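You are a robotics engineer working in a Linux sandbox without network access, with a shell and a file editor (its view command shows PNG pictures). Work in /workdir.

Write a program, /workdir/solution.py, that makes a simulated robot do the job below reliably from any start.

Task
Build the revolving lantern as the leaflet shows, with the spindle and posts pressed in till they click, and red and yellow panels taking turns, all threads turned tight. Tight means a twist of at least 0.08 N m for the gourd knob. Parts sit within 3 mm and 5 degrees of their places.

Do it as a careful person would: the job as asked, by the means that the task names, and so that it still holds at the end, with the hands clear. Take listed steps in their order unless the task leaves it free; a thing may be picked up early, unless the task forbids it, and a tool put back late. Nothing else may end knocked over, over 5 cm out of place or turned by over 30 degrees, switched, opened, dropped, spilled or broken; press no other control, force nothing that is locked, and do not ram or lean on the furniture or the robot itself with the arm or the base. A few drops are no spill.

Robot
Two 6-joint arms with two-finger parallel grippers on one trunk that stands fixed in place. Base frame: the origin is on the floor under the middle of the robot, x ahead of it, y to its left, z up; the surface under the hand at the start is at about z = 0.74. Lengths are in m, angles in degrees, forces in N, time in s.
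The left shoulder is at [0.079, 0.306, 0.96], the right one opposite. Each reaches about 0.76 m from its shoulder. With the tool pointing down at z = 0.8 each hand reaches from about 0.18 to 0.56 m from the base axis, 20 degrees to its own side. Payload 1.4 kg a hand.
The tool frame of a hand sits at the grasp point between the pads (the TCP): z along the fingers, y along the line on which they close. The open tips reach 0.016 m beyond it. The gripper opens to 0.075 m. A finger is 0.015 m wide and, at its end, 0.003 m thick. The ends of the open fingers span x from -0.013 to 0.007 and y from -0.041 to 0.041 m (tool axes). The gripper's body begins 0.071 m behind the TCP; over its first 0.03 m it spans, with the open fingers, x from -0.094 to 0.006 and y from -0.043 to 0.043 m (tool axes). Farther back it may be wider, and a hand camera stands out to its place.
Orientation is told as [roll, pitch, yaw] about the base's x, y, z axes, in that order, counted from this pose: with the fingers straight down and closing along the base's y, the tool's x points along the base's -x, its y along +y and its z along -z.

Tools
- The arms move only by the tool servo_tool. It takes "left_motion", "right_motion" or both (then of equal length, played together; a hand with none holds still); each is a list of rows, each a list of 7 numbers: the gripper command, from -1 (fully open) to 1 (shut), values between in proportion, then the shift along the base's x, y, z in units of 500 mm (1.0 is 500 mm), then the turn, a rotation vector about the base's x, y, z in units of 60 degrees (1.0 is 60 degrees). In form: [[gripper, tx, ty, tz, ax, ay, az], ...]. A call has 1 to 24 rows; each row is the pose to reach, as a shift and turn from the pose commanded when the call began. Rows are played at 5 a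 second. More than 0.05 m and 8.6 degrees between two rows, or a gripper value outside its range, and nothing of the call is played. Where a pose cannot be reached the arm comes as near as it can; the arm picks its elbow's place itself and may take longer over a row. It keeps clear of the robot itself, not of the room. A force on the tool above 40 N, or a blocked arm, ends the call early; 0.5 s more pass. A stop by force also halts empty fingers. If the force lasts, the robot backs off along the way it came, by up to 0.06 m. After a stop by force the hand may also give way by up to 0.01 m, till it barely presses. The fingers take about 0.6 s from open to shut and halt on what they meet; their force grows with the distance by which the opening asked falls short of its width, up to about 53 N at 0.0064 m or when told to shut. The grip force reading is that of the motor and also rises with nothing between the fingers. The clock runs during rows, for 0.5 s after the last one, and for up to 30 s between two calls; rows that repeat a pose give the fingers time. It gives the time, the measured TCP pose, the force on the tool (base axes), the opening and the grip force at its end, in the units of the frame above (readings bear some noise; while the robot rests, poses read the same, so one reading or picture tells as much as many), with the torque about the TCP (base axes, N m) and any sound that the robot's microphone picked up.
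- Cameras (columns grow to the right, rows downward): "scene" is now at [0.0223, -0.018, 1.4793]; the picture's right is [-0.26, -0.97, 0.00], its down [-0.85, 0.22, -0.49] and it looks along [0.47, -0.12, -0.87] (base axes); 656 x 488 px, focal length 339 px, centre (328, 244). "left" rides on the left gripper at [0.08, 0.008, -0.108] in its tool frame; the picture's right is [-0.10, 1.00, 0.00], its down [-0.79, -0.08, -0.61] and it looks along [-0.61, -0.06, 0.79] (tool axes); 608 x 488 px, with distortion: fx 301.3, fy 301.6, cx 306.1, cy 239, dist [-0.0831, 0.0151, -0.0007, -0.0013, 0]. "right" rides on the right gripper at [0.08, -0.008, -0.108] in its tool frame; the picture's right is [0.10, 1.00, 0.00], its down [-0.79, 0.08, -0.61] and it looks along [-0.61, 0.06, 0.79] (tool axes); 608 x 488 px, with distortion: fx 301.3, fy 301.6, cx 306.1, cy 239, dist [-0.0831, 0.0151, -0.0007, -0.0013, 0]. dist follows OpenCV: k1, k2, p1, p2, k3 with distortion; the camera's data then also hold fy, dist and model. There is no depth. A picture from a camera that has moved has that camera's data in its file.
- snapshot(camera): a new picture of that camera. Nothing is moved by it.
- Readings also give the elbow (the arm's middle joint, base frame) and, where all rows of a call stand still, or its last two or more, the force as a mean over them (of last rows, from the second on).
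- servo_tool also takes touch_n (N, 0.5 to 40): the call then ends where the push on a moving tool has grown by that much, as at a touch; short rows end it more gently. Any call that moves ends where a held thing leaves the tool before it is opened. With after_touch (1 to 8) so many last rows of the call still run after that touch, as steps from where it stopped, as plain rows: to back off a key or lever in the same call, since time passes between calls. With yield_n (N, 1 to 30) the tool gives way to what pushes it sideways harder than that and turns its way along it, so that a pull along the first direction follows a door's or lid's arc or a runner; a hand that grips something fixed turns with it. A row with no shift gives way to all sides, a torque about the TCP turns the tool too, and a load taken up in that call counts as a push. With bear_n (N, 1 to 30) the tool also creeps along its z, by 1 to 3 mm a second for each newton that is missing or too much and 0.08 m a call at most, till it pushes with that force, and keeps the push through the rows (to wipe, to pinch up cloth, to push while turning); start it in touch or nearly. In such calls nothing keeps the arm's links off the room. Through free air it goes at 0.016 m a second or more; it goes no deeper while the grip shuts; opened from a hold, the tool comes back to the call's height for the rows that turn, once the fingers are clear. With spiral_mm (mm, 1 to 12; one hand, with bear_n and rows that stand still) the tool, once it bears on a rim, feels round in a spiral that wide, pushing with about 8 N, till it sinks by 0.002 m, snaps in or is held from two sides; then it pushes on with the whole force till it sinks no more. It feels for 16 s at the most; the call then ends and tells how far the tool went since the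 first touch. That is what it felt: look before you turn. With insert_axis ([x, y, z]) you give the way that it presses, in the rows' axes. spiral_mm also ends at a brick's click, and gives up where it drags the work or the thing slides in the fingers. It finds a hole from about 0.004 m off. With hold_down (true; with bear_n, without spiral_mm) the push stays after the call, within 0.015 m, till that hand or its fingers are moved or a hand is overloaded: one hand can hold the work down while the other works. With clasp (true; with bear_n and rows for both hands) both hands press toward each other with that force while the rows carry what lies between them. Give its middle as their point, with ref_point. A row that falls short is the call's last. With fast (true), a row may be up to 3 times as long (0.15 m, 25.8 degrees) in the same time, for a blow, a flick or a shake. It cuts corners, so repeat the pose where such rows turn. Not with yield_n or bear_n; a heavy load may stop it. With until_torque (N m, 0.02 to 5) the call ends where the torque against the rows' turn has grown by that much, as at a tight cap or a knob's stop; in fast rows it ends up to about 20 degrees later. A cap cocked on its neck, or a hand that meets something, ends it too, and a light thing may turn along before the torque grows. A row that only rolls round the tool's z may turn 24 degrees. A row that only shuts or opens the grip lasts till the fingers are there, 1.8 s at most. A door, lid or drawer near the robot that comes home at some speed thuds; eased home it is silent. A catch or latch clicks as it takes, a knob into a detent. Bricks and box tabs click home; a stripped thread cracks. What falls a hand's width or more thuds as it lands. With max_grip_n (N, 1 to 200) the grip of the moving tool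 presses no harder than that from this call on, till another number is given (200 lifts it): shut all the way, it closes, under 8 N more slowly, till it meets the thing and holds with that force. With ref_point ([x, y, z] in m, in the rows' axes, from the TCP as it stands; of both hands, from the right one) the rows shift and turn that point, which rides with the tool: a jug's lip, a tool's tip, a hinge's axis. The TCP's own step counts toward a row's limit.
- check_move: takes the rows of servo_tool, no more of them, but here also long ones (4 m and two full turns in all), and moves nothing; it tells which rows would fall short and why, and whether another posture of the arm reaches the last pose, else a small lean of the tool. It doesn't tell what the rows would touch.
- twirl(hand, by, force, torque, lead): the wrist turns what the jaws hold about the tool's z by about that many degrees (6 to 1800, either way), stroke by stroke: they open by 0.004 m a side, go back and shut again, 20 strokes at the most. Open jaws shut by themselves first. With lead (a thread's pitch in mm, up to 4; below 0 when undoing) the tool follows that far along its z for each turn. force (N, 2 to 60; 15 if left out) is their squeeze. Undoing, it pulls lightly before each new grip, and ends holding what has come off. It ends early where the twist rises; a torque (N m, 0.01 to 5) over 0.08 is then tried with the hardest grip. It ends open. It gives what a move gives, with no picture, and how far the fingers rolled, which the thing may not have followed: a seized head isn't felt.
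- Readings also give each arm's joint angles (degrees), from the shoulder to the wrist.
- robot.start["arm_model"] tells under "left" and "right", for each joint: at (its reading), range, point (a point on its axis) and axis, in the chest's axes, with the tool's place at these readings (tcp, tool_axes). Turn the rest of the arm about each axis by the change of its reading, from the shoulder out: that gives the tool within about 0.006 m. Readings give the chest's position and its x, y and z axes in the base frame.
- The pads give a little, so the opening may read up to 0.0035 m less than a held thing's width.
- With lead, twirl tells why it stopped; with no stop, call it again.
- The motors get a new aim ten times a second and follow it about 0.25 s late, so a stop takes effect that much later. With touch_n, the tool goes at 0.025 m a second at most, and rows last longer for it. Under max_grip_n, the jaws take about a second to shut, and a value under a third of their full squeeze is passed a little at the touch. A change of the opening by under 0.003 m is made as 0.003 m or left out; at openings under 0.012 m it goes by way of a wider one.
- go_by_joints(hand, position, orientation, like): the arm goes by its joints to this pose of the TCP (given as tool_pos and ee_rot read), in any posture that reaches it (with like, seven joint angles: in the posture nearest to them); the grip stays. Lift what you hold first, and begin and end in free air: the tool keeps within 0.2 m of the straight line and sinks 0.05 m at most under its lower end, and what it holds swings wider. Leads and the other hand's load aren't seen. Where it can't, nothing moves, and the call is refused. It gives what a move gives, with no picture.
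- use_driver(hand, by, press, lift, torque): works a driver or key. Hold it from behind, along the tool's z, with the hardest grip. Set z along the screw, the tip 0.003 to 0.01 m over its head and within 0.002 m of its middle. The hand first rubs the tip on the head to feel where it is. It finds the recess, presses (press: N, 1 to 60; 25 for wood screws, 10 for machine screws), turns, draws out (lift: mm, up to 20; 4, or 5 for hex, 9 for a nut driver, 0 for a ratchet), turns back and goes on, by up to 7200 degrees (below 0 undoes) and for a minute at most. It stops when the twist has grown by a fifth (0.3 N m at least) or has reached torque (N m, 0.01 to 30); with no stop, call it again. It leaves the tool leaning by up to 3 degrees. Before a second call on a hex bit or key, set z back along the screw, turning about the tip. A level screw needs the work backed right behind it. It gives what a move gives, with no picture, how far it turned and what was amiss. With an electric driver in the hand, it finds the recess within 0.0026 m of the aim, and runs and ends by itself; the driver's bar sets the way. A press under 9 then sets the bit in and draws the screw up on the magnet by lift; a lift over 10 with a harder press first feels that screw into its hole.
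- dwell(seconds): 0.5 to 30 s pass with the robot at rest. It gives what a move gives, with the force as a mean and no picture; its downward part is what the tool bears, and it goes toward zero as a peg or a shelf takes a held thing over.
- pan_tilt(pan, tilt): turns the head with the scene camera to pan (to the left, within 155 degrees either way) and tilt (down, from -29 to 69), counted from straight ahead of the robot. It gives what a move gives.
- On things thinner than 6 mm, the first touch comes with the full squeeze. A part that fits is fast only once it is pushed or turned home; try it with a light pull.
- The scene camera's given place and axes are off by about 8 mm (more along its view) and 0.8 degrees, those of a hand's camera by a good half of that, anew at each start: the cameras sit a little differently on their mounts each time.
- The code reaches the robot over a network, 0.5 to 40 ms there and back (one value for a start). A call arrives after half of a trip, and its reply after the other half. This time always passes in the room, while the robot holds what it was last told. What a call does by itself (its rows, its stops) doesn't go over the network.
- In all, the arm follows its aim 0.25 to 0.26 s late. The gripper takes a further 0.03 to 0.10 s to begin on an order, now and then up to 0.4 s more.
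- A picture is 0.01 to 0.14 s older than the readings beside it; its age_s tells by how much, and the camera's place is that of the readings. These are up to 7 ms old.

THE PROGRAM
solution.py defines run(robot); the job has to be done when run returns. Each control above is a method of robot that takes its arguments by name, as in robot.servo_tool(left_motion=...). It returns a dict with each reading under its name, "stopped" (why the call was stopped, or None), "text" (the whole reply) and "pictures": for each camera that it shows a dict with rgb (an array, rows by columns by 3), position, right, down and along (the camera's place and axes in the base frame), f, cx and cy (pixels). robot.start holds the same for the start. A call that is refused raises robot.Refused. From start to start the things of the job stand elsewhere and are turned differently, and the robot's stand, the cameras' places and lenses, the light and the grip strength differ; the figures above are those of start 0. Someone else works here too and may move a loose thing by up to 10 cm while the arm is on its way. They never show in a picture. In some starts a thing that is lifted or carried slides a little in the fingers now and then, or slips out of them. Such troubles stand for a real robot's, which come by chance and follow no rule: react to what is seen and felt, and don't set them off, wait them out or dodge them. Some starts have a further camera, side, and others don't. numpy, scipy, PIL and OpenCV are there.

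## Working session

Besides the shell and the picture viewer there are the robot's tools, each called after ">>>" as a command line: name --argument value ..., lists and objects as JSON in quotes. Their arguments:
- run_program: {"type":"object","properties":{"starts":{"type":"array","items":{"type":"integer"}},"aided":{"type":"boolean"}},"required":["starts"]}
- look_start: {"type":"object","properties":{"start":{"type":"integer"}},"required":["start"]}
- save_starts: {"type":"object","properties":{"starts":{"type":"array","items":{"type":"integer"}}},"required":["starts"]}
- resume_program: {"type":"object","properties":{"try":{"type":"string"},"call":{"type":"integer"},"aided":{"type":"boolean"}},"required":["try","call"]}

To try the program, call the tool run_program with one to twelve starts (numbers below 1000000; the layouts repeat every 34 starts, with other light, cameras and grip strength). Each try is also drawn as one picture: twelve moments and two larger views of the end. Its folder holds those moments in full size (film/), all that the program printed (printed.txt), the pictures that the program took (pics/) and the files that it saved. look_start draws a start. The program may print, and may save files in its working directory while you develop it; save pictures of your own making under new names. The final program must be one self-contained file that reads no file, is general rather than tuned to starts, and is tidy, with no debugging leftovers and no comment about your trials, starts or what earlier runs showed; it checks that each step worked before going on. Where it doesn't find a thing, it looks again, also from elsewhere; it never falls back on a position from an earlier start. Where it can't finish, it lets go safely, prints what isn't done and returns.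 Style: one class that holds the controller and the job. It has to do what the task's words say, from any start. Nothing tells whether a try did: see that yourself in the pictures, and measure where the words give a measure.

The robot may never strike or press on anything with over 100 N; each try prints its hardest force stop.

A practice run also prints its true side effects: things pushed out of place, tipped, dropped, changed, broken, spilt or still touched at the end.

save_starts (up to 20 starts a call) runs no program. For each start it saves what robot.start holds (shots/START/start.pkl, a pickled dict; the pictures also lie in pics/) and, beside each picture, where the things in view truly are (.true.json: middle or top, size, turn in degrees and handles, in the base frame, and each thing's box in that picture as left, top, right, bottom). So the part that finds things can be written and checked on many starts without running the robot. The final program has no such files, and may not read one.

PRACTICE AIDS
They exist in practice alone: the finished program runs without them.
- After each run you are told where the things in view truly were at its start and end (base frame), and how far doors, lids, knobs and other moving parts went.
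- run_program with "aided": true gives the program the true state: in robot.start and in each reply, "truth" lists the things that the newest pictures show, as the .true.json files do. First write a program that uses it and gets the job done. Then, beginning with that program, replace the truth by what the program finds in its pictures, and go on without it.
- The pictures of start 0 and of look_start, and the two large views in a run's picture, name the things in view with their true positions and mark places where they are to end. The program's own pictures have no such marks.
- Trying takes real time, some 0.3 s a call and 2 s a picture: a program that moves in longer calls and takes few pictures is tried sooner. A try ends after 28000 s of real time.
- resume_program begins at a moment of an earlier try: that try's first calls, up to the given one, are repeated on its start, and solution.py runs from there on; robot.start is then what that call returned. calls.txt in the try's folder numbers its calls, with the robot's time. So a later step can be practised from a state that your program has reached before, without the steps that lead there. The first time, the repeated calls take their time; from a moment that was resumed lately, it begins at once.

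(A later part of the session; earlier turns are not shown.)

```bash
cd /workdir; cat devrun.py; cat show.py; ls runs/031_start373 | head -80
```

```text
"""Development wrapper: logs calls and looks, keeps checkpoints."""
exec(open('/workdir/vdev.py').read())
import traceback
LOG=open('log.txt','w');VIEWS=[]
def log(*a):
    print(*a,file=LOG);LOG.flush()
class Proxy:
    def __init__(s,robot): s._r=robot;s.start=robot.start;s.Refused=robot.Refused;s.n=0;s.truth=robot.start.get('truth');s.pics=[]
    def __getattr__(s,name):
        def call(**k):
            s.n+=1
            try: r=getattr(s._r,name)(**k)
            except s.Refused as e:
                log('#%d'%s.n,name,'REFUSED',e);raise
            if name in('snapshot','check_move') and (r.get('heard') or 'heard' in r['text']): log('  #%d %s HEARD'%(s.n,name),r.get('heard'),r['text'][:300])
            if name=='snapshot': s.truth=r.get('truth');s.pics=s.pics[-1:]+[r['pictures'][k['camera']]];return r
            if name=='check_move': return r
            hs=[h for h in SIDE if h+'_motion' in k or k.get('hand')==h];o=''
            for h in hs:
                rows=k.get(h+'_motion')
                if rows: o+=' %s %drows g%.0f d%s r%s'%(h[0],len(rows),(1-rows[-1][0])*37.5,(np.array(rows[-1][1:4])*500).round(1),(np.array(rows[-1][4:])*60).round(1))
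                o+=' -> %s F%s M%s w%.1f'%((np.array(r[h+'_tool_pos'])*1000).round(1),r[h+'_ft_force'],r[h+'_moment'],r[h+'_gripper_width']*1000)
            ex={a:b for a,b in r.items() if not a.startswith(('left_','right_','chest','head')) and a not in('t','text','truth','pictures') and 'allow' not in a and b is not None}
            log('  #%d t%.1f %s%s'%(s.n,r.get('t',0),'' if name=='servo_tool' else name,o),{a:b for a,b in k.items() if 'motion' not in a} or '',ex or '')
            return r
        return call
class Dev(LanternBuilder):
    def dump(s,tag,view=None):
        st={k:v for k,v in vars(s).items() if k not in('robot','reply')}
        views=view if isinstance(view,list) else [view] if view else []
        pickle.dump(dict(state=st,pics=s.robot.pics[-len(views):] if views else [],truth=s.robot.truth,eyes=[v.eye for v in views],n=s.robot.n),open('%s_%03d.pkl'%(tag,s.robot.n),'wb'))
    def look(s,arm,*a,**k):
        t0=time.process_time();T=arm.tool.pose.copy();G=arm.grip.pose.copy();B={n:placed(t) for n,t in s.kit.items()}
        for t in s.kit.values(): t.total=0
        pre=pickle.dumps({k:v for k,v in vars(s).items() if k not in('robot','reply')});v=super().look(arm,*a,**k)
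        pickle.dump(dict(state=pre,hand=arm.name,loose=[t.name for t in a],k=k),open('pre_%03d.pkl'%s.robot.n,'wb'))
        log('LOOK #%d %s %.2fs tool%s'%(s.robot.n,arm.name,time.process_time()-t0,tw(inverse(T)@arm.tool.pose)),'grip%s'%tw(inverse(G)@arm.grip.pose) if arm.load else '',
            'all %.2f'%(sum(t.count for t in s.kit.values() if t.total)/max(1,sum(t.total for t in s.kit.values()))),
            ' '.join('%s:%.2f/%d%s'%(n.replace(' ',''),t.seen,t.total,'(%.1f)'%(1000*np.linalg.norm(placed(t)[:3,3]-B[n][:3,3]))) for n,t in s.kit.items() if t.total>10 and(t.parent is None or t is arm.load or any(t is x for x in a))))
        s.dump('post',s.views[-(2 if k.get('watched') else 1):])
        return v
    def hand_view(s,arm):
        v=super().hand_view(arm);VIEWS[:]=VIEWS[-1:]+[v];return v
    @property
    def views(s): return VIEWS
    def report(s,thing,seat,tag=''): log('rel'+tag,thing.name,tw(inverse(placed(seat))@placed(thing)),'seen %.2f'%thing.seen)
    def height(s,arm,seat): s.report(arm.load,seat);return super().height(arm,seat)
    def let_go(s,arm,seat,*a):
        t=arm.load;super().let_go(arm,seat,*a);s.report(t,seat,'eased')
    def find_load(s,arm,views):
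        G=arm.grip.pose;r=super().find_load(arm,views)
        if r is not G: log('SLID',arm.load.name,tw(inverse(G)@r))
        return r
    def attempt(s,step,*a,**k):
        def wrapped(*a):
            try: step(*a)
            except (RuntimeError,s.robot.Refused) as e:
                log('TROUBLE',e,[f.name for f in traceback.extract_tb(e.__traceback__)][1:]);s.mark('trouble');raise
        r=super().attempt(wrapped,*a,**k)
        if step.__name__ not in('park','back_off'): s.mark(str(a[0]) if a and isinstance(a[0],str) else step.__name__)
        return r
    def plans(s,thing,starts,*a,**k):
        t0=time.process_time();r=super().plans(thing,starts,*a,**k);p=min(r,key=lambda p:p.cost)
        log('PLAN',thing.name,len(starts),'%.1fs cost %.1f'%(time.process_time()-t0,p.cost),*((p.arm.name,tw(placed(thing)@p.grasp@FINGERS_DOWN),tw(a[0][p.goal]@p.grasp@FINGERS_DOWN)) if p.cost<1e9 else ()));return r
    def find(s,view,thing,near=None):
        t0=time.process_time();r=super().find(view,thing,near);log('FIND',thing.name,r,'%.1fs seen %.2f/%d'%(time.process_time()-t0,thing.seen,thing.total),tw(thing.pose));return r
    def mark(s,tag):
        log('=== MARK',tag,'call',s.robot.n,'t',s.reply['t']);s.dump('mark_'+tag.replace(' ','_'))
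    @classmethod
    def make(cls,robot,resume=None):
        p=Proxy(robot)
        if resume is None: return cls(p)
        s=cls.__new__(cls);d=pickle.load(open(glob.glob('/workdir/runs/'+resume)[0],'rb'));s.pressed_in=set();s.fitting=None;s.generator=np.random.default_rng(0);vars(s).update(d['state']);s.robot=p;p.n=d['n']
        for t in s.kit.values():
            t.hulls=KINDS[t.kind][1];t.haunts=getattr(t,'haunts',[])
            if t.kind!='panel': t.solids=KINDS[t.kind][0]()
        if 't' in robot.start: s.note(robot.start)
        return s
def guarded(f):
    def run(robot):
        try: f(robot)
        except Exception:
            log(traceback.format_exc());print(traceback.format_exc()[-200:])
    return run
from vdev import *
def rundir(r): return glob.glob('/workdir/runs/%s*'%r)[0]
def loadv(run,n,tag='post'):
    d=pickle.load(open('%s/%s_%03d.pkl'%(rundir(run),tag,n),'rb'));b=LanternBuilder.__new__(LanternBuilder);vars(b).update(d['state'])
    return b,[make_view(p,e,[a.tool for a in b.arms.values()]+b.things()) for p,e in zip(d['pics'],d['eyes'])],d
def replay(run,n):
    d=pickle.load(open('%s/post_%03d.pkl'%(rundir(run),n),'rb'));p=pickle.load(open('%s/pre_%03d.pkl'%(rundir(run),n),'rb'))
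    b=LanternBuilder.__new__(LanternBuilder);vars(b).update(pickle.loads(p['state']));pics=list(d['pics'])
    b.robot=Record(snapshot=lambda camera:{'pictures':{camera:pics.pop(0)}});a=b.arms[p['hand']]
    return b,a,lambda:b.look(a,*[b.kit[n] for n in p['loose']],**p['k'])
if __name__=='__main__':
    ims=[];opt=dict(s=1,box=None,cols=3,raw=0,tag='post',only=None,at=None,m=25);opt.update(eval('dict(%s)'%(sys.argv[3] if len(sys.argv)>3 else '')))
    for n in eval(sys.argv[2]):
        b,vs,d=loadv(sys.argv[1],n,opt['tag'])
        for k,v in enumerate(vs):
            if opt['only'] not in(None,k): continue
            box=opt['box'] if not opt['at'] else around(v,b.kit[opt['at']],opt['m'])
            im=draw(v,[] if opt['raw'] else v.bodies,opt['s'],box,v.eye.parent is not None);cv2.putText(im,str(n),(5,20),0,.6,(255,255,0),2);ims.append(im)
    sheet(ims,opt['cols'])
calls.txt
film
film.png
log.txt
mark_clear_site_010.pkl
mark_post_1_131.pkl
mark_post_2_159.pkl
mark_post_3_188.pkl
mark_post_4_222.pkl
mark_post_5_342.pkl
mark_ring_079.pkl
mark_rotor_105.pkl
mark_spindle_052.pkl
mark_survey_010.pkl
mark_trouble_281.pkl
mark_trouble_337.pkl
mark_trouble_342.pkl
pics
post_007.pkl
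post_010.pkl
post_012.pkl
post_015.pkl
post_025.pkl
post_027.pkl
post_031.pkl
post_040.pkl
post_043.pkl
post_052.pkl
post_054.pkl
post_058.pkl
post_066.pkl
post_070.pkl
post_079.pkl
post_081.pkl
post_084.pkl
post_091.pkl
post_096.pkl
post_105.pkl
post_108.pkl
post_111.pkl
post_119.pkl
post_122.pkl
post_131.pkl
post_133.pkl
post_136.pkl
post_143.pkl
post_146.pkl
post_159.pkl
post_161.pkl
post_164.pkl
post_172.pkl
post_175.pkl
post_188.pkl
post_190.pkl
post_194.pkl
post_201.pkl
post_204.pkl
post_222.pkl
post_224.pkl
post_228.pkl
post_236.pkl
post_239.pkl
post_248.pkl
post_257.pkl
post_266.pkl
post_275.pkl
post_289.pkl
post_292.pkl
post_301.pkl
post_310.pkl
post_337.pkl
post_340.pkl
pre_007.pkl
pre_010.pkl
pre_012.pkl
pre_015.pkl
pre_025.pkl
pre_027.pkl
pre_031.pkl
pre_040.pkl
```

```bash
cd /workdir; grep -n "" runs/031_start373/log.txt | sed -n '/#22[0-9]/,/#27[0-9]/p' | cut -c1-230 | head -90
```

```text
245:  #220 t216.4  l 2rows g30 d[ 0.8  0.3 55.8] r[ 0.1 -0.1 -0.1] -> [229.6 -28.  943.3] F[-2.6, 2.9, -1.8] M[-0.03, -0.02, 0.03] w30.2  
246:LOOK #222 left 0.37s tool[-0.   -0.53  0.37  0.06  0.01  0.08]  all 0.70 base:0.74/832(0.4) postrack:0.93/70(0.6) panelrack:0.75/36(1.1) post4:0.61/204(0.3)
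247:released post 4 [-0.36 -0.06  0.07 -0.39  0.07 -0.63] seen 0.61
248:=== MARK post 4 call 222 t 216.4
249:PLAN post 5 1 0.0s cost 0.9 left [512.05 354.31 872.84 -10.54 -18.12 -59.79] [380.28  15.   885.44  -8.02 -18.97 -45.49]
250:PLAN post 5 1 0.0s cost 0.9 left [512.05 354.31 872.84 -10.54 -18.12 -59.79] [380.28  15.   885.44  -8.02 -18.97 -45.49]
251:  #223 t219.9  l 13rows g30 d[283.8 390.  -14.3] r[ -5.7  -8.6 -14.4] -> [512.1 362.2 933.3] F[-1.2, -1.1, -0.9] M[0.02, 0.0, 0.02] w30.2  
252:LOOK #224 left 0.21s tool[ 0.05 -0.03  0.01  0.04  0.04 -0.03]  all 0.79 base:0.84/372(0.9) crown:0.92/475(0.3) postrack:0.70/171(1.1) panelrack:0.67/15(0.3) post5:0.60/129(1.1)
253:  #225 t220.9  l 1rows g30 d[ 1.3  0.2 -7.8] r[ 0.  -0.1 -0.3] -> [513.8 362.  925.8] F[4.8, 1.7, 1.2] M[-0.05, 0.06, 0.04] w30.2  
254:  #226 t221.7  l 1rows g30 d[ 0.1  0.2 -1.7] r[ 0.   0.2 -0.1] -> [514.6 362.5 924.9] F[4.3, 0.8, 1.7] M[-0.03, 0.04, 0.04] w30.2  
255:  #227 t222.8  l 3rows g30 d[ -0.7  -0.4 -46.9] r[ 0.  -0.1  0. ] -> [515.2 362.2 877.8] F[6.7, 2.2, 0.0] M[-0.01, 0.01, -0.06] w30.2  
256:LOOK #228 left 0.21s tool[ 0.01 -0.01  0.13  0.05 -0.03  0.01]  all 0.78 base:0.80/372(0.8) crown:0.91/544(0.1) postrack:0.76/173(0.4) post5:0.52/143(0.5)
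257:  #229 t223.8  l 1rows g30 d[-1.1  0.4 -2.9] r[0.  0.2 0. ] -> [512.7 362.5 872.8] F[0.3, -0.6, -1.0] M[0.02, -0.03, 0.03] w30.2  
258:  #230 t224.5  l 1rows g30 d[0.9 0.  1.7] r[ 0.1 -0.1  0.1] -> [513.  362.  873.4] F[-0.8, -0.1, -0.5] M[0.0, -0.02, -0.01] w30.2  
259:  #231 t225.4  l 1rows g0 d[0. 0. 0.] r[0. 0. 0.] -> [513.6 362.6 875. ] F[-1.4, 0.0, 0.0] M[0.0, -0.02, -0.01] w17.2  
260:  #232 t226.5  l 3rows g0 d[ 0.6  0.6 31.2] r[ 0. -0.  0.] -> [513.4 362.6 902.1] F[2.2, 1.3, -0.4] M[-0.01, -0.02, 0.0] w16.9  
261:  #233 t228.3  r 6rows g75 d[ 64.9 -30.1  -5.2] r[ -4.   -0.  -37.6] -> [ 328.6 -234.8  900.5] F[1.1, -0.3, 2.0] M[0.01, 0.03, 0.05] w74.9  
262:  #234 t231.3  l 12rows g0 d[-133.7 -348.5   19.8] r[-2.2  1.2 14.9] -> [387.1  18.2 923.8] F[1.7, 1.2, 0.1] M[0.06, -0.08, -0.02] w16.9  
263:LOOK #236 left 0.48s tool[-0.59  0.89  0.41 -0.17  0.07 -0.04] grip[ 0.57  0.17 -0.71 -0.7   0.28  0.27] all 0.63 base:0.65/728(0.4) postrack:0.89/94(2.6) panelrack:0.70/218(1.8) post5:0.49/171(3.2)
264:  #237 t232.5  l 1rows g0 d[ -4.7  -2.5 -10.8] r[-1.4  1.2 -0.1] -> [386.3  17.2 918.1] F[1.0, 0.6, 1.1] M[0.15, -0.13, -0.03] w17.2  
265:SLID post 5 [-0.89  0.1  -0.99 -1.18  1.02  0.4 ]
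266:LOOK #239 left 0.49s tool[-0.17  0.34 -0.05 -0.11  0.09 -0.07] grip[-0.21  0.13 -0.94 -1.66  2.89  0.55] all 0.63 base:0.67/727(0.3) postrack:0.91/79(0.9) panelrack:0.64/224(2.1) post5:0.43/174(8.1)
267:  #240 t233.7  l 1rows g0 d[-6.5 -3.4 -9. ] r[-3.9  0.9 -0.7] -> [384.2  18.4 911.7] F[6.1, -1.4, 3.2] M[0.29, -0.1, -0.07] w17.2  
268:  #241 t234.4  l 1rows g0 d[-4.7 -4.2 -3. ] r[-1.1  1.2 -0.6] -> [385.1  17.1 911.3] F[2.8, 2.0, 3.7] M[0.39, -0.2, 0.03] w17.2  
269:  #242 t235.3  l 1rows g0 d[-5.5 -3.2 -2.7] r[-0.6  1.4 -0.5] -> [385.2  16.7 910.9] F[-1.6, 5.6, 2.8] M[0.45, -0.43, 0.08] w17.2  
270:  #243 t236.0  l 1rows g0 d[-5.5 -2.9 -2.4] r[-0.4  1.4 -0.4] -> [385.   16.3 911.2] F[2.1, 4.5, 4.6] M[0.49, -0.36, 0.03] w17.2  
271:  #244 t237.5  l 5rows g0 d[ -5.5  -2.6 -15.6] r[-0.4  1.4 -0.2] -> [391.3   6.3 910.6] F[4.1, 2.5, 8.1] M[0.61, -0.34, -0.03] w17.4  
272:rel post 5 [ 17.67 -15.94  19.8   -2.68  -3.06  -0.04] seen 0.43
273:  #245 t238.4  l 2rows g0 d[-0. -0. -4.] r[0. 0. 0.] -> [394.    3.9 910.3] F[3.8, 3.9, 8.7] M[0.61, -0.34, 0.0] w17.4  
274:rel post 5 [ 20.96 -20.53  19.54  -3.39  -3.63   0.  ] seen 0.43
275:  #246 t239.1  l 1rows g0 d[ 0.2  0.  21. ] r[-0. -0. -0.] -> [387.2   8.5 911.8] F[0.3, 5.1, -0.3] M[0.36, -0.57, 0.0] w17.4  
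276:SLID post 5 [ 2.43  0.12  0.47 -0.94 -1.05  0.41]
277:LOOK #248 left 0.44s tool[-0.01  1.05 -0.2  -0.3  -0.02 -0.12] grip[ 3.07  0.24  1.35 -1.27 -2.27  0.54] all 0.62 base:0.67/687(0.8) postrack:0.64/28(0.8) panelrack:0.67/217(0.6) post5:0.27/161(5.8)
278:  #249 t240.3  l 1rows g0 d[-6.4  0.3 -2.1] r[ 1.5  4.7 -0.7] -> [389.3   6.7 911. ] F[1.8, 3.6, 2.1] M[0.41, -0.68, 0.01] w17.4  
279:  #250 t241.0  l 1rows g0 d[-8.2  2.4 -1. ] r[0.3 2.2 0.1] -> [385.5   8.1 911. ] F[4.0, 1.7, 3.6] M[0.48, -0.75, 0.06] w17.7  
280:  #251 t241.8  l 1rows g0 d[-5.1  1.3 -1. ] r[0.2 1.2 0.2] -> [384.1   8.8 911.1] F[5.2, 1.4, 5.0] M[0.55, -0.74, 0.0] w17.7  
281:  #252 t242.5  l 1rows g0 d[-4.   0.7 -1.1] r[0.2 0.9 0.2] -> [382.5   9.7 911.1] F[6.4, 3.3, 6.0] M[0.54, -0.79, -0.04] w17.9  
282:  #253 t243.8  l 4rows g0 d[ -3.   -0.1 -14.1] r[ 0.2  0.4 -0.3] -> [381.7   8.3 910.4] F[6.2, 3.4, 12.3] M[0.72, -0.62, 0.07] w17.9  
283:rel post 5 [ 4.17 -4.83 17.67 -1.25 -0.84  0.44] seen 0.27
284:  #254 t244.7  l 2rows g0 d[-0.1 -0.  -4. ] r[-0.  0. -0.] -> [381.7   8.2 910.2] F[5.3, 3.3, 13.5] M[0.79, -0.59, 0.01] w17.9  
285:rel post 5 [ 4.29 -5.11 17.46 -1.34 -0.89  0.44] seen 0.27
286:  #255 t245.5  l 1rows g0 d[ 1.6 -0.2 21. ] r[ 0. -0.  0.] -> [359.5   9.1 912. ] F[0.9, 5.0, 4.7] M[0.42, -0.61, -0.01] w17.7  
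287:SLID post 5 [-0.98  0.23  3.67  0.27  2.48 -0.09]
288:LOOK #257 left 1.19s tool[-4.08 11.37 -1.82 -0.    0.01  1.75] grip[-1.59  0.34  4.22  0.26  2.72 -0.1 ] all 0.55 base:0.66/724(14.6) postrack:0.18/28(0.6) panelrack:0.65/202(5.4) post5:0.23/151(12.8)
289:  #258 t247.3  l 1rows g0 d[-10.7  -5.7  -0.2] r[-0.2 -4.5  6.1] -> [349.3   6.1 912.2] F[6.5, 1.9, 6.4] M[0.47, -0.36, -0.07] w17.7  
290:  #259 t248.1  l 1rows g0 d[ 2.9 -2.1 -0. ] r[-1.  -1.2 -0.5] -> [349.    6.2 912. ] F[2.7, 4.0, 7.1] M[0.53, -0.28, 0.03] w17.7  
291:  #260 t248.8  l 1rows g0 d[ 3.2 -2.2  0.1] r[-0.8 -1.1 -0.4] -> [349.3   6.1 912.1] F[2.9, 3.8, 7.5] M[0.64, -0.31, 0.12] w17.7  
292:  #261 t249.5  l 1rows g0 d[ 2.9 -2.1  0. ] r[-0.4 -0.7 -0.1] -> [350.3   4.3 912.3] F[3.2, 3.5, 8.5] M[0.6, -0.22, 0.13] w17.7  
293:  #262 t250.8  l 4rows g0 d[  2.5  -0.2 -13. ] r[-0.2 -0.4 -0.2] -> [358.1  -2.4 912. ] F[3.2, 1.8, 11.3] M[0.68, -0.26, 0.11] w17.7  
294:rel post 5 [  6.12 -12.36  16.88  -1.89  -1.    -0.18] seen 0.23
295:  #263 t251.8  l 2rows g0 d[ 0.1  0.2 -3.9] r[ 0. -0. -0.] -> [365.1  -7.7 911.7] F[2.2, 2.7, 10.0] M[0.64, -0.28, 0.0] w17.7  
296:rel post 5 [ 13.15 -24.98  16.51  -4.06  -2.24  -0.31] seen 0.23
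297:  #264 t252.5  l 1rows g0 d[-2.1  0.6 20.8] r[-0.   0.1  0.1] -> [360.   -3.6 913.4] F[3.0, 3.6, 2.2] M[0.41, -0.49, -0.01] w17.7  
298:LOOK #266 left 0.49s tool[-0.11  0.91  1.06  0.15  0.01  0.07] grip[-0.94  0.07  0.02  0.04  0.22 -0.03] all 0.60 base:0.64/707(2.9) postrack:0.43/28(1.6) panelrack:0.64/217(2.8) post5:0.20/147(1.3)
299:  #267 t253.7  l 1rows g0 d[-11.    5.9  -1. ] r[1.7 1.4 0.8] -> [351.7   0.6 913.3] F[1.4, 2.4, 3.5] M[0.43, -0.62, 0.05] w17.7  
300:  #268 t254.4  l 1rows g0 d[-3.5  2.7 -0.3] r[0.6 0.7 0.5] -> [349.    2.3 913.5] F[3.8, 1.5, 5.3] M[0.4, -0.55, -0.06] w17.7  
301:  #269 t255.2  l 1rows g0 d[-1.4  1.3 -0.4] r[0.1 0.3 0.1] -> [347.3   3.7 913.3] F[6.0, 2.8, 5.6] M[0.45, -0.47, -0.05] w17.7  
302:  #270 t255.9  l 1rows g0 d[-0.   0.2 -0.3] r[0.1 0.3 0. ] -> [347.3   3.9 913.2] F[3.2, 2.1, 5.0] M[0.39, -0.54, 0.01] w17.7  
```

```bash
cd /workdir; python3 show.py 031_start373 "[204,236,239]" "s=2,at='post 5',m=40,raw=1,cols=6" ; python3 show.py 031_start373 "[236,239]" "s=2.5,at='post 5',m=45,cols=4"; ls -la v/m.png
```

```text
-rw-r--r-- 1 agent agent 2377977 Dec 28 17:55 v/m.pngTraceback (most recent call last):
  File "/workdir/show.py", line 18, in <module>
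    im=draw(v,[] if opt['raw'] else v.bodies,opt['s'],box,v.eye.parent is not None);cv2.putText(im,str(n),(5,20),0,.6,(255,255,0),2);ims.append(im)
                                                                                    ~~~~~~~~~~~^^^^^^^^^^^^^^^^^^^^^^^^^^^^^^^^^^^^^
cv2.error: OpenCV(4.12.0) :-1: error: (-5:Bad argument) in function 'putText'
> Overload resolution failed:
>  - Layout of the output array img is incompatible with cv::Mat
>  - Expected Ptr<cv::UMat> for argument 'img'

Traceback (most recent call last):
  File "/workdir/show.py", line 18, in <module>
    im=draw(v,[] if opt['raw'] else v.bodies,opt['s'],box,v.eye.parent is not None);cv2.putText(im,str(n),(5,20),0,.6,(255,255,0),2);ims.append(im)
  File "/workdir/vdev.py", line 17, in draw
    box=np.maximum(np.array(box),0).astype(int);im=im[box[1]*s:box[3]*s,box[0]*s:box[2]*s]
                                                   ~~^^^^^^^^^^^^^^^^^^^^^^^^^^^^^^^^^^^^^
TypeError: slice indices must be integers or None or have an __index__ method
```

View /workdir/v/m.png

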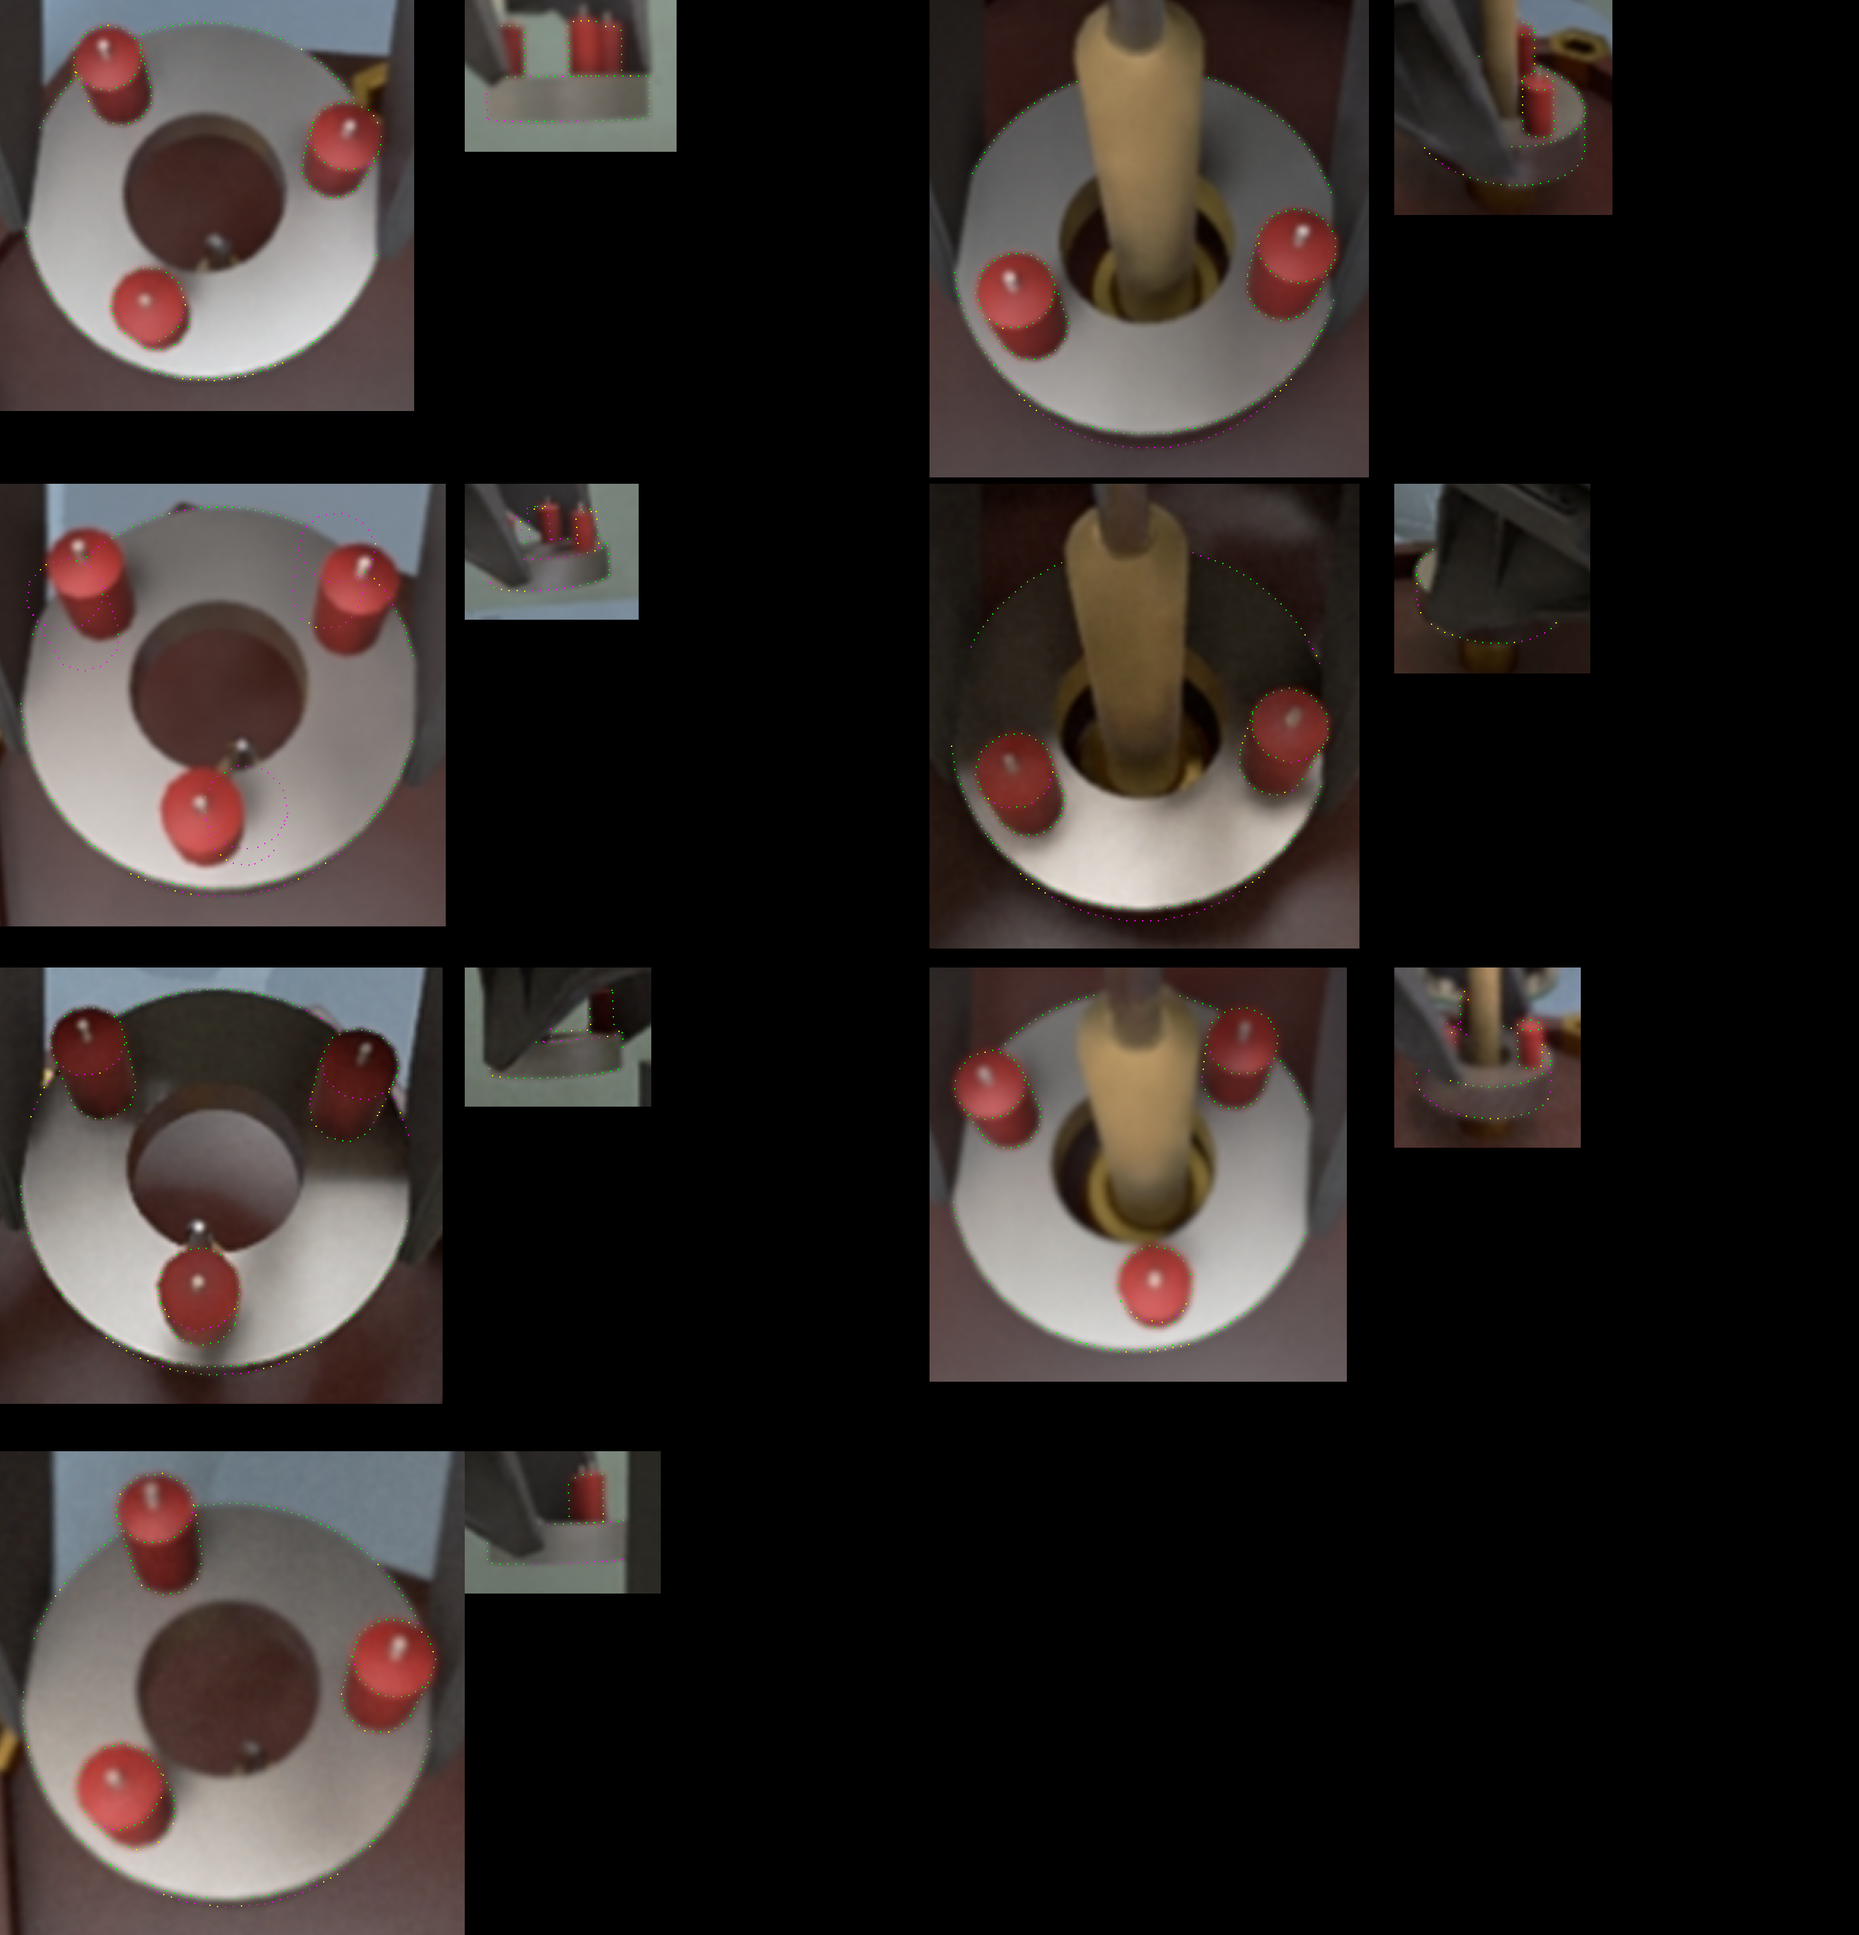

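```bash
cd /workdir; cat vdev.py; sed -i 's/im=draw(v,\[\] if opt\[.raw.\] else v.bodies,opt\[.s.\],box,v.eye.parent is not None);/im=np.ascontiguousarray(draw(v,[] if opt["raw"] else v.bodies,opt["s"],box,v.eye.parent is not None));/' show.py; python3 show.py 031_start373 "[236,239]" "s=2,at='post 5',m=45,cols=4"; ls -la v/m.png
```

```text
import glob,pickle,json,time,os,sys
for _f in sorted(glob.glob('/workdir/src/[a-z]_*.py')):
    exec(compile(open(_f).read(),_f,'exec'))
from PIL import Image,ImageDraw
np.set_printoptions(precision=3,suppress=True,linewidth=170)
def tw(T): t=to_twist(T);return np.r_[t[:3]/MM,t[3:]/DEG].round(2)
def draw(view,bodies,s=2,box=None,rot=True):
    im=cv2.resize(view.rgb.astype('u1'),None,fx=s,fy=s,interpolation=cv2.INTER_CUBIC)
    e=trace(view,bodies,2.5) if bodies else None
    if e is not None and len(e.pixels):
        g,w=match(view,e,2);o=np.linalg.norm(g-e.pixels,axis=1)
        for p,oo,ww in zip(e.pixels,o,w):
            c=(0,255,0) if ww>.3 and abs(oo)<.7 else (255,255,0) if ww>.3 else (255,0,255)
            q=np.round((p+.5)*s-.5).astype(int)
            if 0<=q[0]<im.shape[1]-1 and 0<=q[1]<im.shape[0]-1: im[q[1]:q[1]+(s>2)+1,q[0]:q[0]+(s>2)+1]=c
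    if box is not None:
        box=np.maximum(np.array(box),0).astype(int);im=im[box[1]*s:box[3]*s,box[0]*s:box[2]*s]
    return (im[::-1,::-1] if rot else im).copy()
def around(view,body,m=12):
    p=pixels_of(view,carry(placed(body),np.concatenate([s.corners for s in body.solids])))
    return np.r_[p.min(0)-m,p.max(0)+m]
def sheet(ims,cols=2,out='/workdir/v/m.png'):
    h=max(i.shape[0] for i in ims);w=max(i.shape[1] for i in ims)
    M=np.zeros((h*((len(ims)+cols-1)//cols),w*cols,3),'u1')
    for k,i in enumerate(ims): M[k//cols*h:k//cols*h+i.shape[0],k%cols*w:k%cols*w+i.shape[1]]=i
    Image.fromarray(M).save(out)
def shape_fit2(P,keys,items,iters=3,reach=2.5,prior=3.0,spacing=3):
    """items: (sights, free, priors); sights: (view, body, make)"""
    P=dict(P);P0=dict(P)
    for it in range(iters):
        cache={}
        def get(make):
            if make not in cache:
                S=make(P);ed=lambda S:np.concatenate([s.corners[s.edges] for s in S if s.traced]);A=ed(S)
                cache[make]=S,A,np.stack([(ed(make({**P,k:P[k]+.05}))-A)/.05 for k in keys],-1)
            return cache[make]
        H=np.eye(len(keys))/prior**2;g=np.array([(P0[k]-P[k])/prior**2 for k in keys]);res=[]
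        for sights,free,pri in items:
            for view,body,make in sights:
                if make: body.solids=get(make)[0]
            for _ in range(2):
                found=[];mk=[]
                for view,body,make in sights:
                    e=trace(view,[body],spacing)
                    if len(e.pixels)<5: continue
                    found.append((view,e,*match(view,e,reach)));mk.append(make)
                adjust(found,free,pri,reach/2.5)
            st=block_diag(*[inverse(f.doubt) for f in free])
            dr=np.concatenate([to_twist(inverse(p)@f.pose) for p,f in zip(pri,free)])
            Hpp=st.copy();Hps=np.zeros((len(st),len(keys)));gp=-st@dr
            for (view,e,goal,w),make in zip(found,mk):
                px,Jp=edge_rows(view,e,free);Js=np.zeros((len(px),len(keys)))
                if make:
                    S,A,dA=get(make)
                    d=A[:,1]-A[:,0];L=(d*d).sum(1)+1e-14
                    t=(((e.points[:,None]-A[:,0])*d).sum(2)/L).clip(0,1)
                    j=np.linalg.norm(e.points[:,None]-A[:,0]-t[...,None]*d,axis=2).argmin(1);t=t[np.arange(len(j)),j][:,None,None]
                    dP=dA[j,0]*(1-t)+dA[j,1]*t
                    loose=frame(np.eye(4),e.bodies[0]);e2=Record(**{**vars(e),'bodies':[loose]})
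                    Js=np.einsum('ni,nik->nk',edge_rows(view,e2,[loose])[1][:,:3],dP)
                miss=((goal-px)*e.normals).sum(1);w=w/(1+(miss/(reach/2.5))**2)**2/1.2**2
                Hpp+=Jp.T@(Jp*w[:,None]);Hps+=Jp.T@(Js*w[:,None]);gp+=Jp.T@(w*miss)
                H+=Js.T@(Js*w[:,None]);g+=Js.T@(w*miss);res.append(miss[w>.1])
            H-=Hps.T@np.linalg.solve(Hpp,Hps);g-=Hps.T@np.linalg.solve(Hpp,gp)
        for k,x in zip(keys,np.linalg.solve(H,g)): P[k]+=x
    sd=np.sqrt(np.diag(np.linalg.inv(H)));res=np.concatenate(res)
    print('rms %.3f n %d'%(res.std(),len(res)),' '.join('%s=%.2f(%.2f)'%(k,P[k],s) for k,s in zip(keys,sd)))
    for sights,_,_ in items:
        for v,b,make in sights:
            if make: b.solids=make(P)
    return P
-rw-r--r-- 1 agent agent 468281 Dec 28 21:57 v/m.png
```

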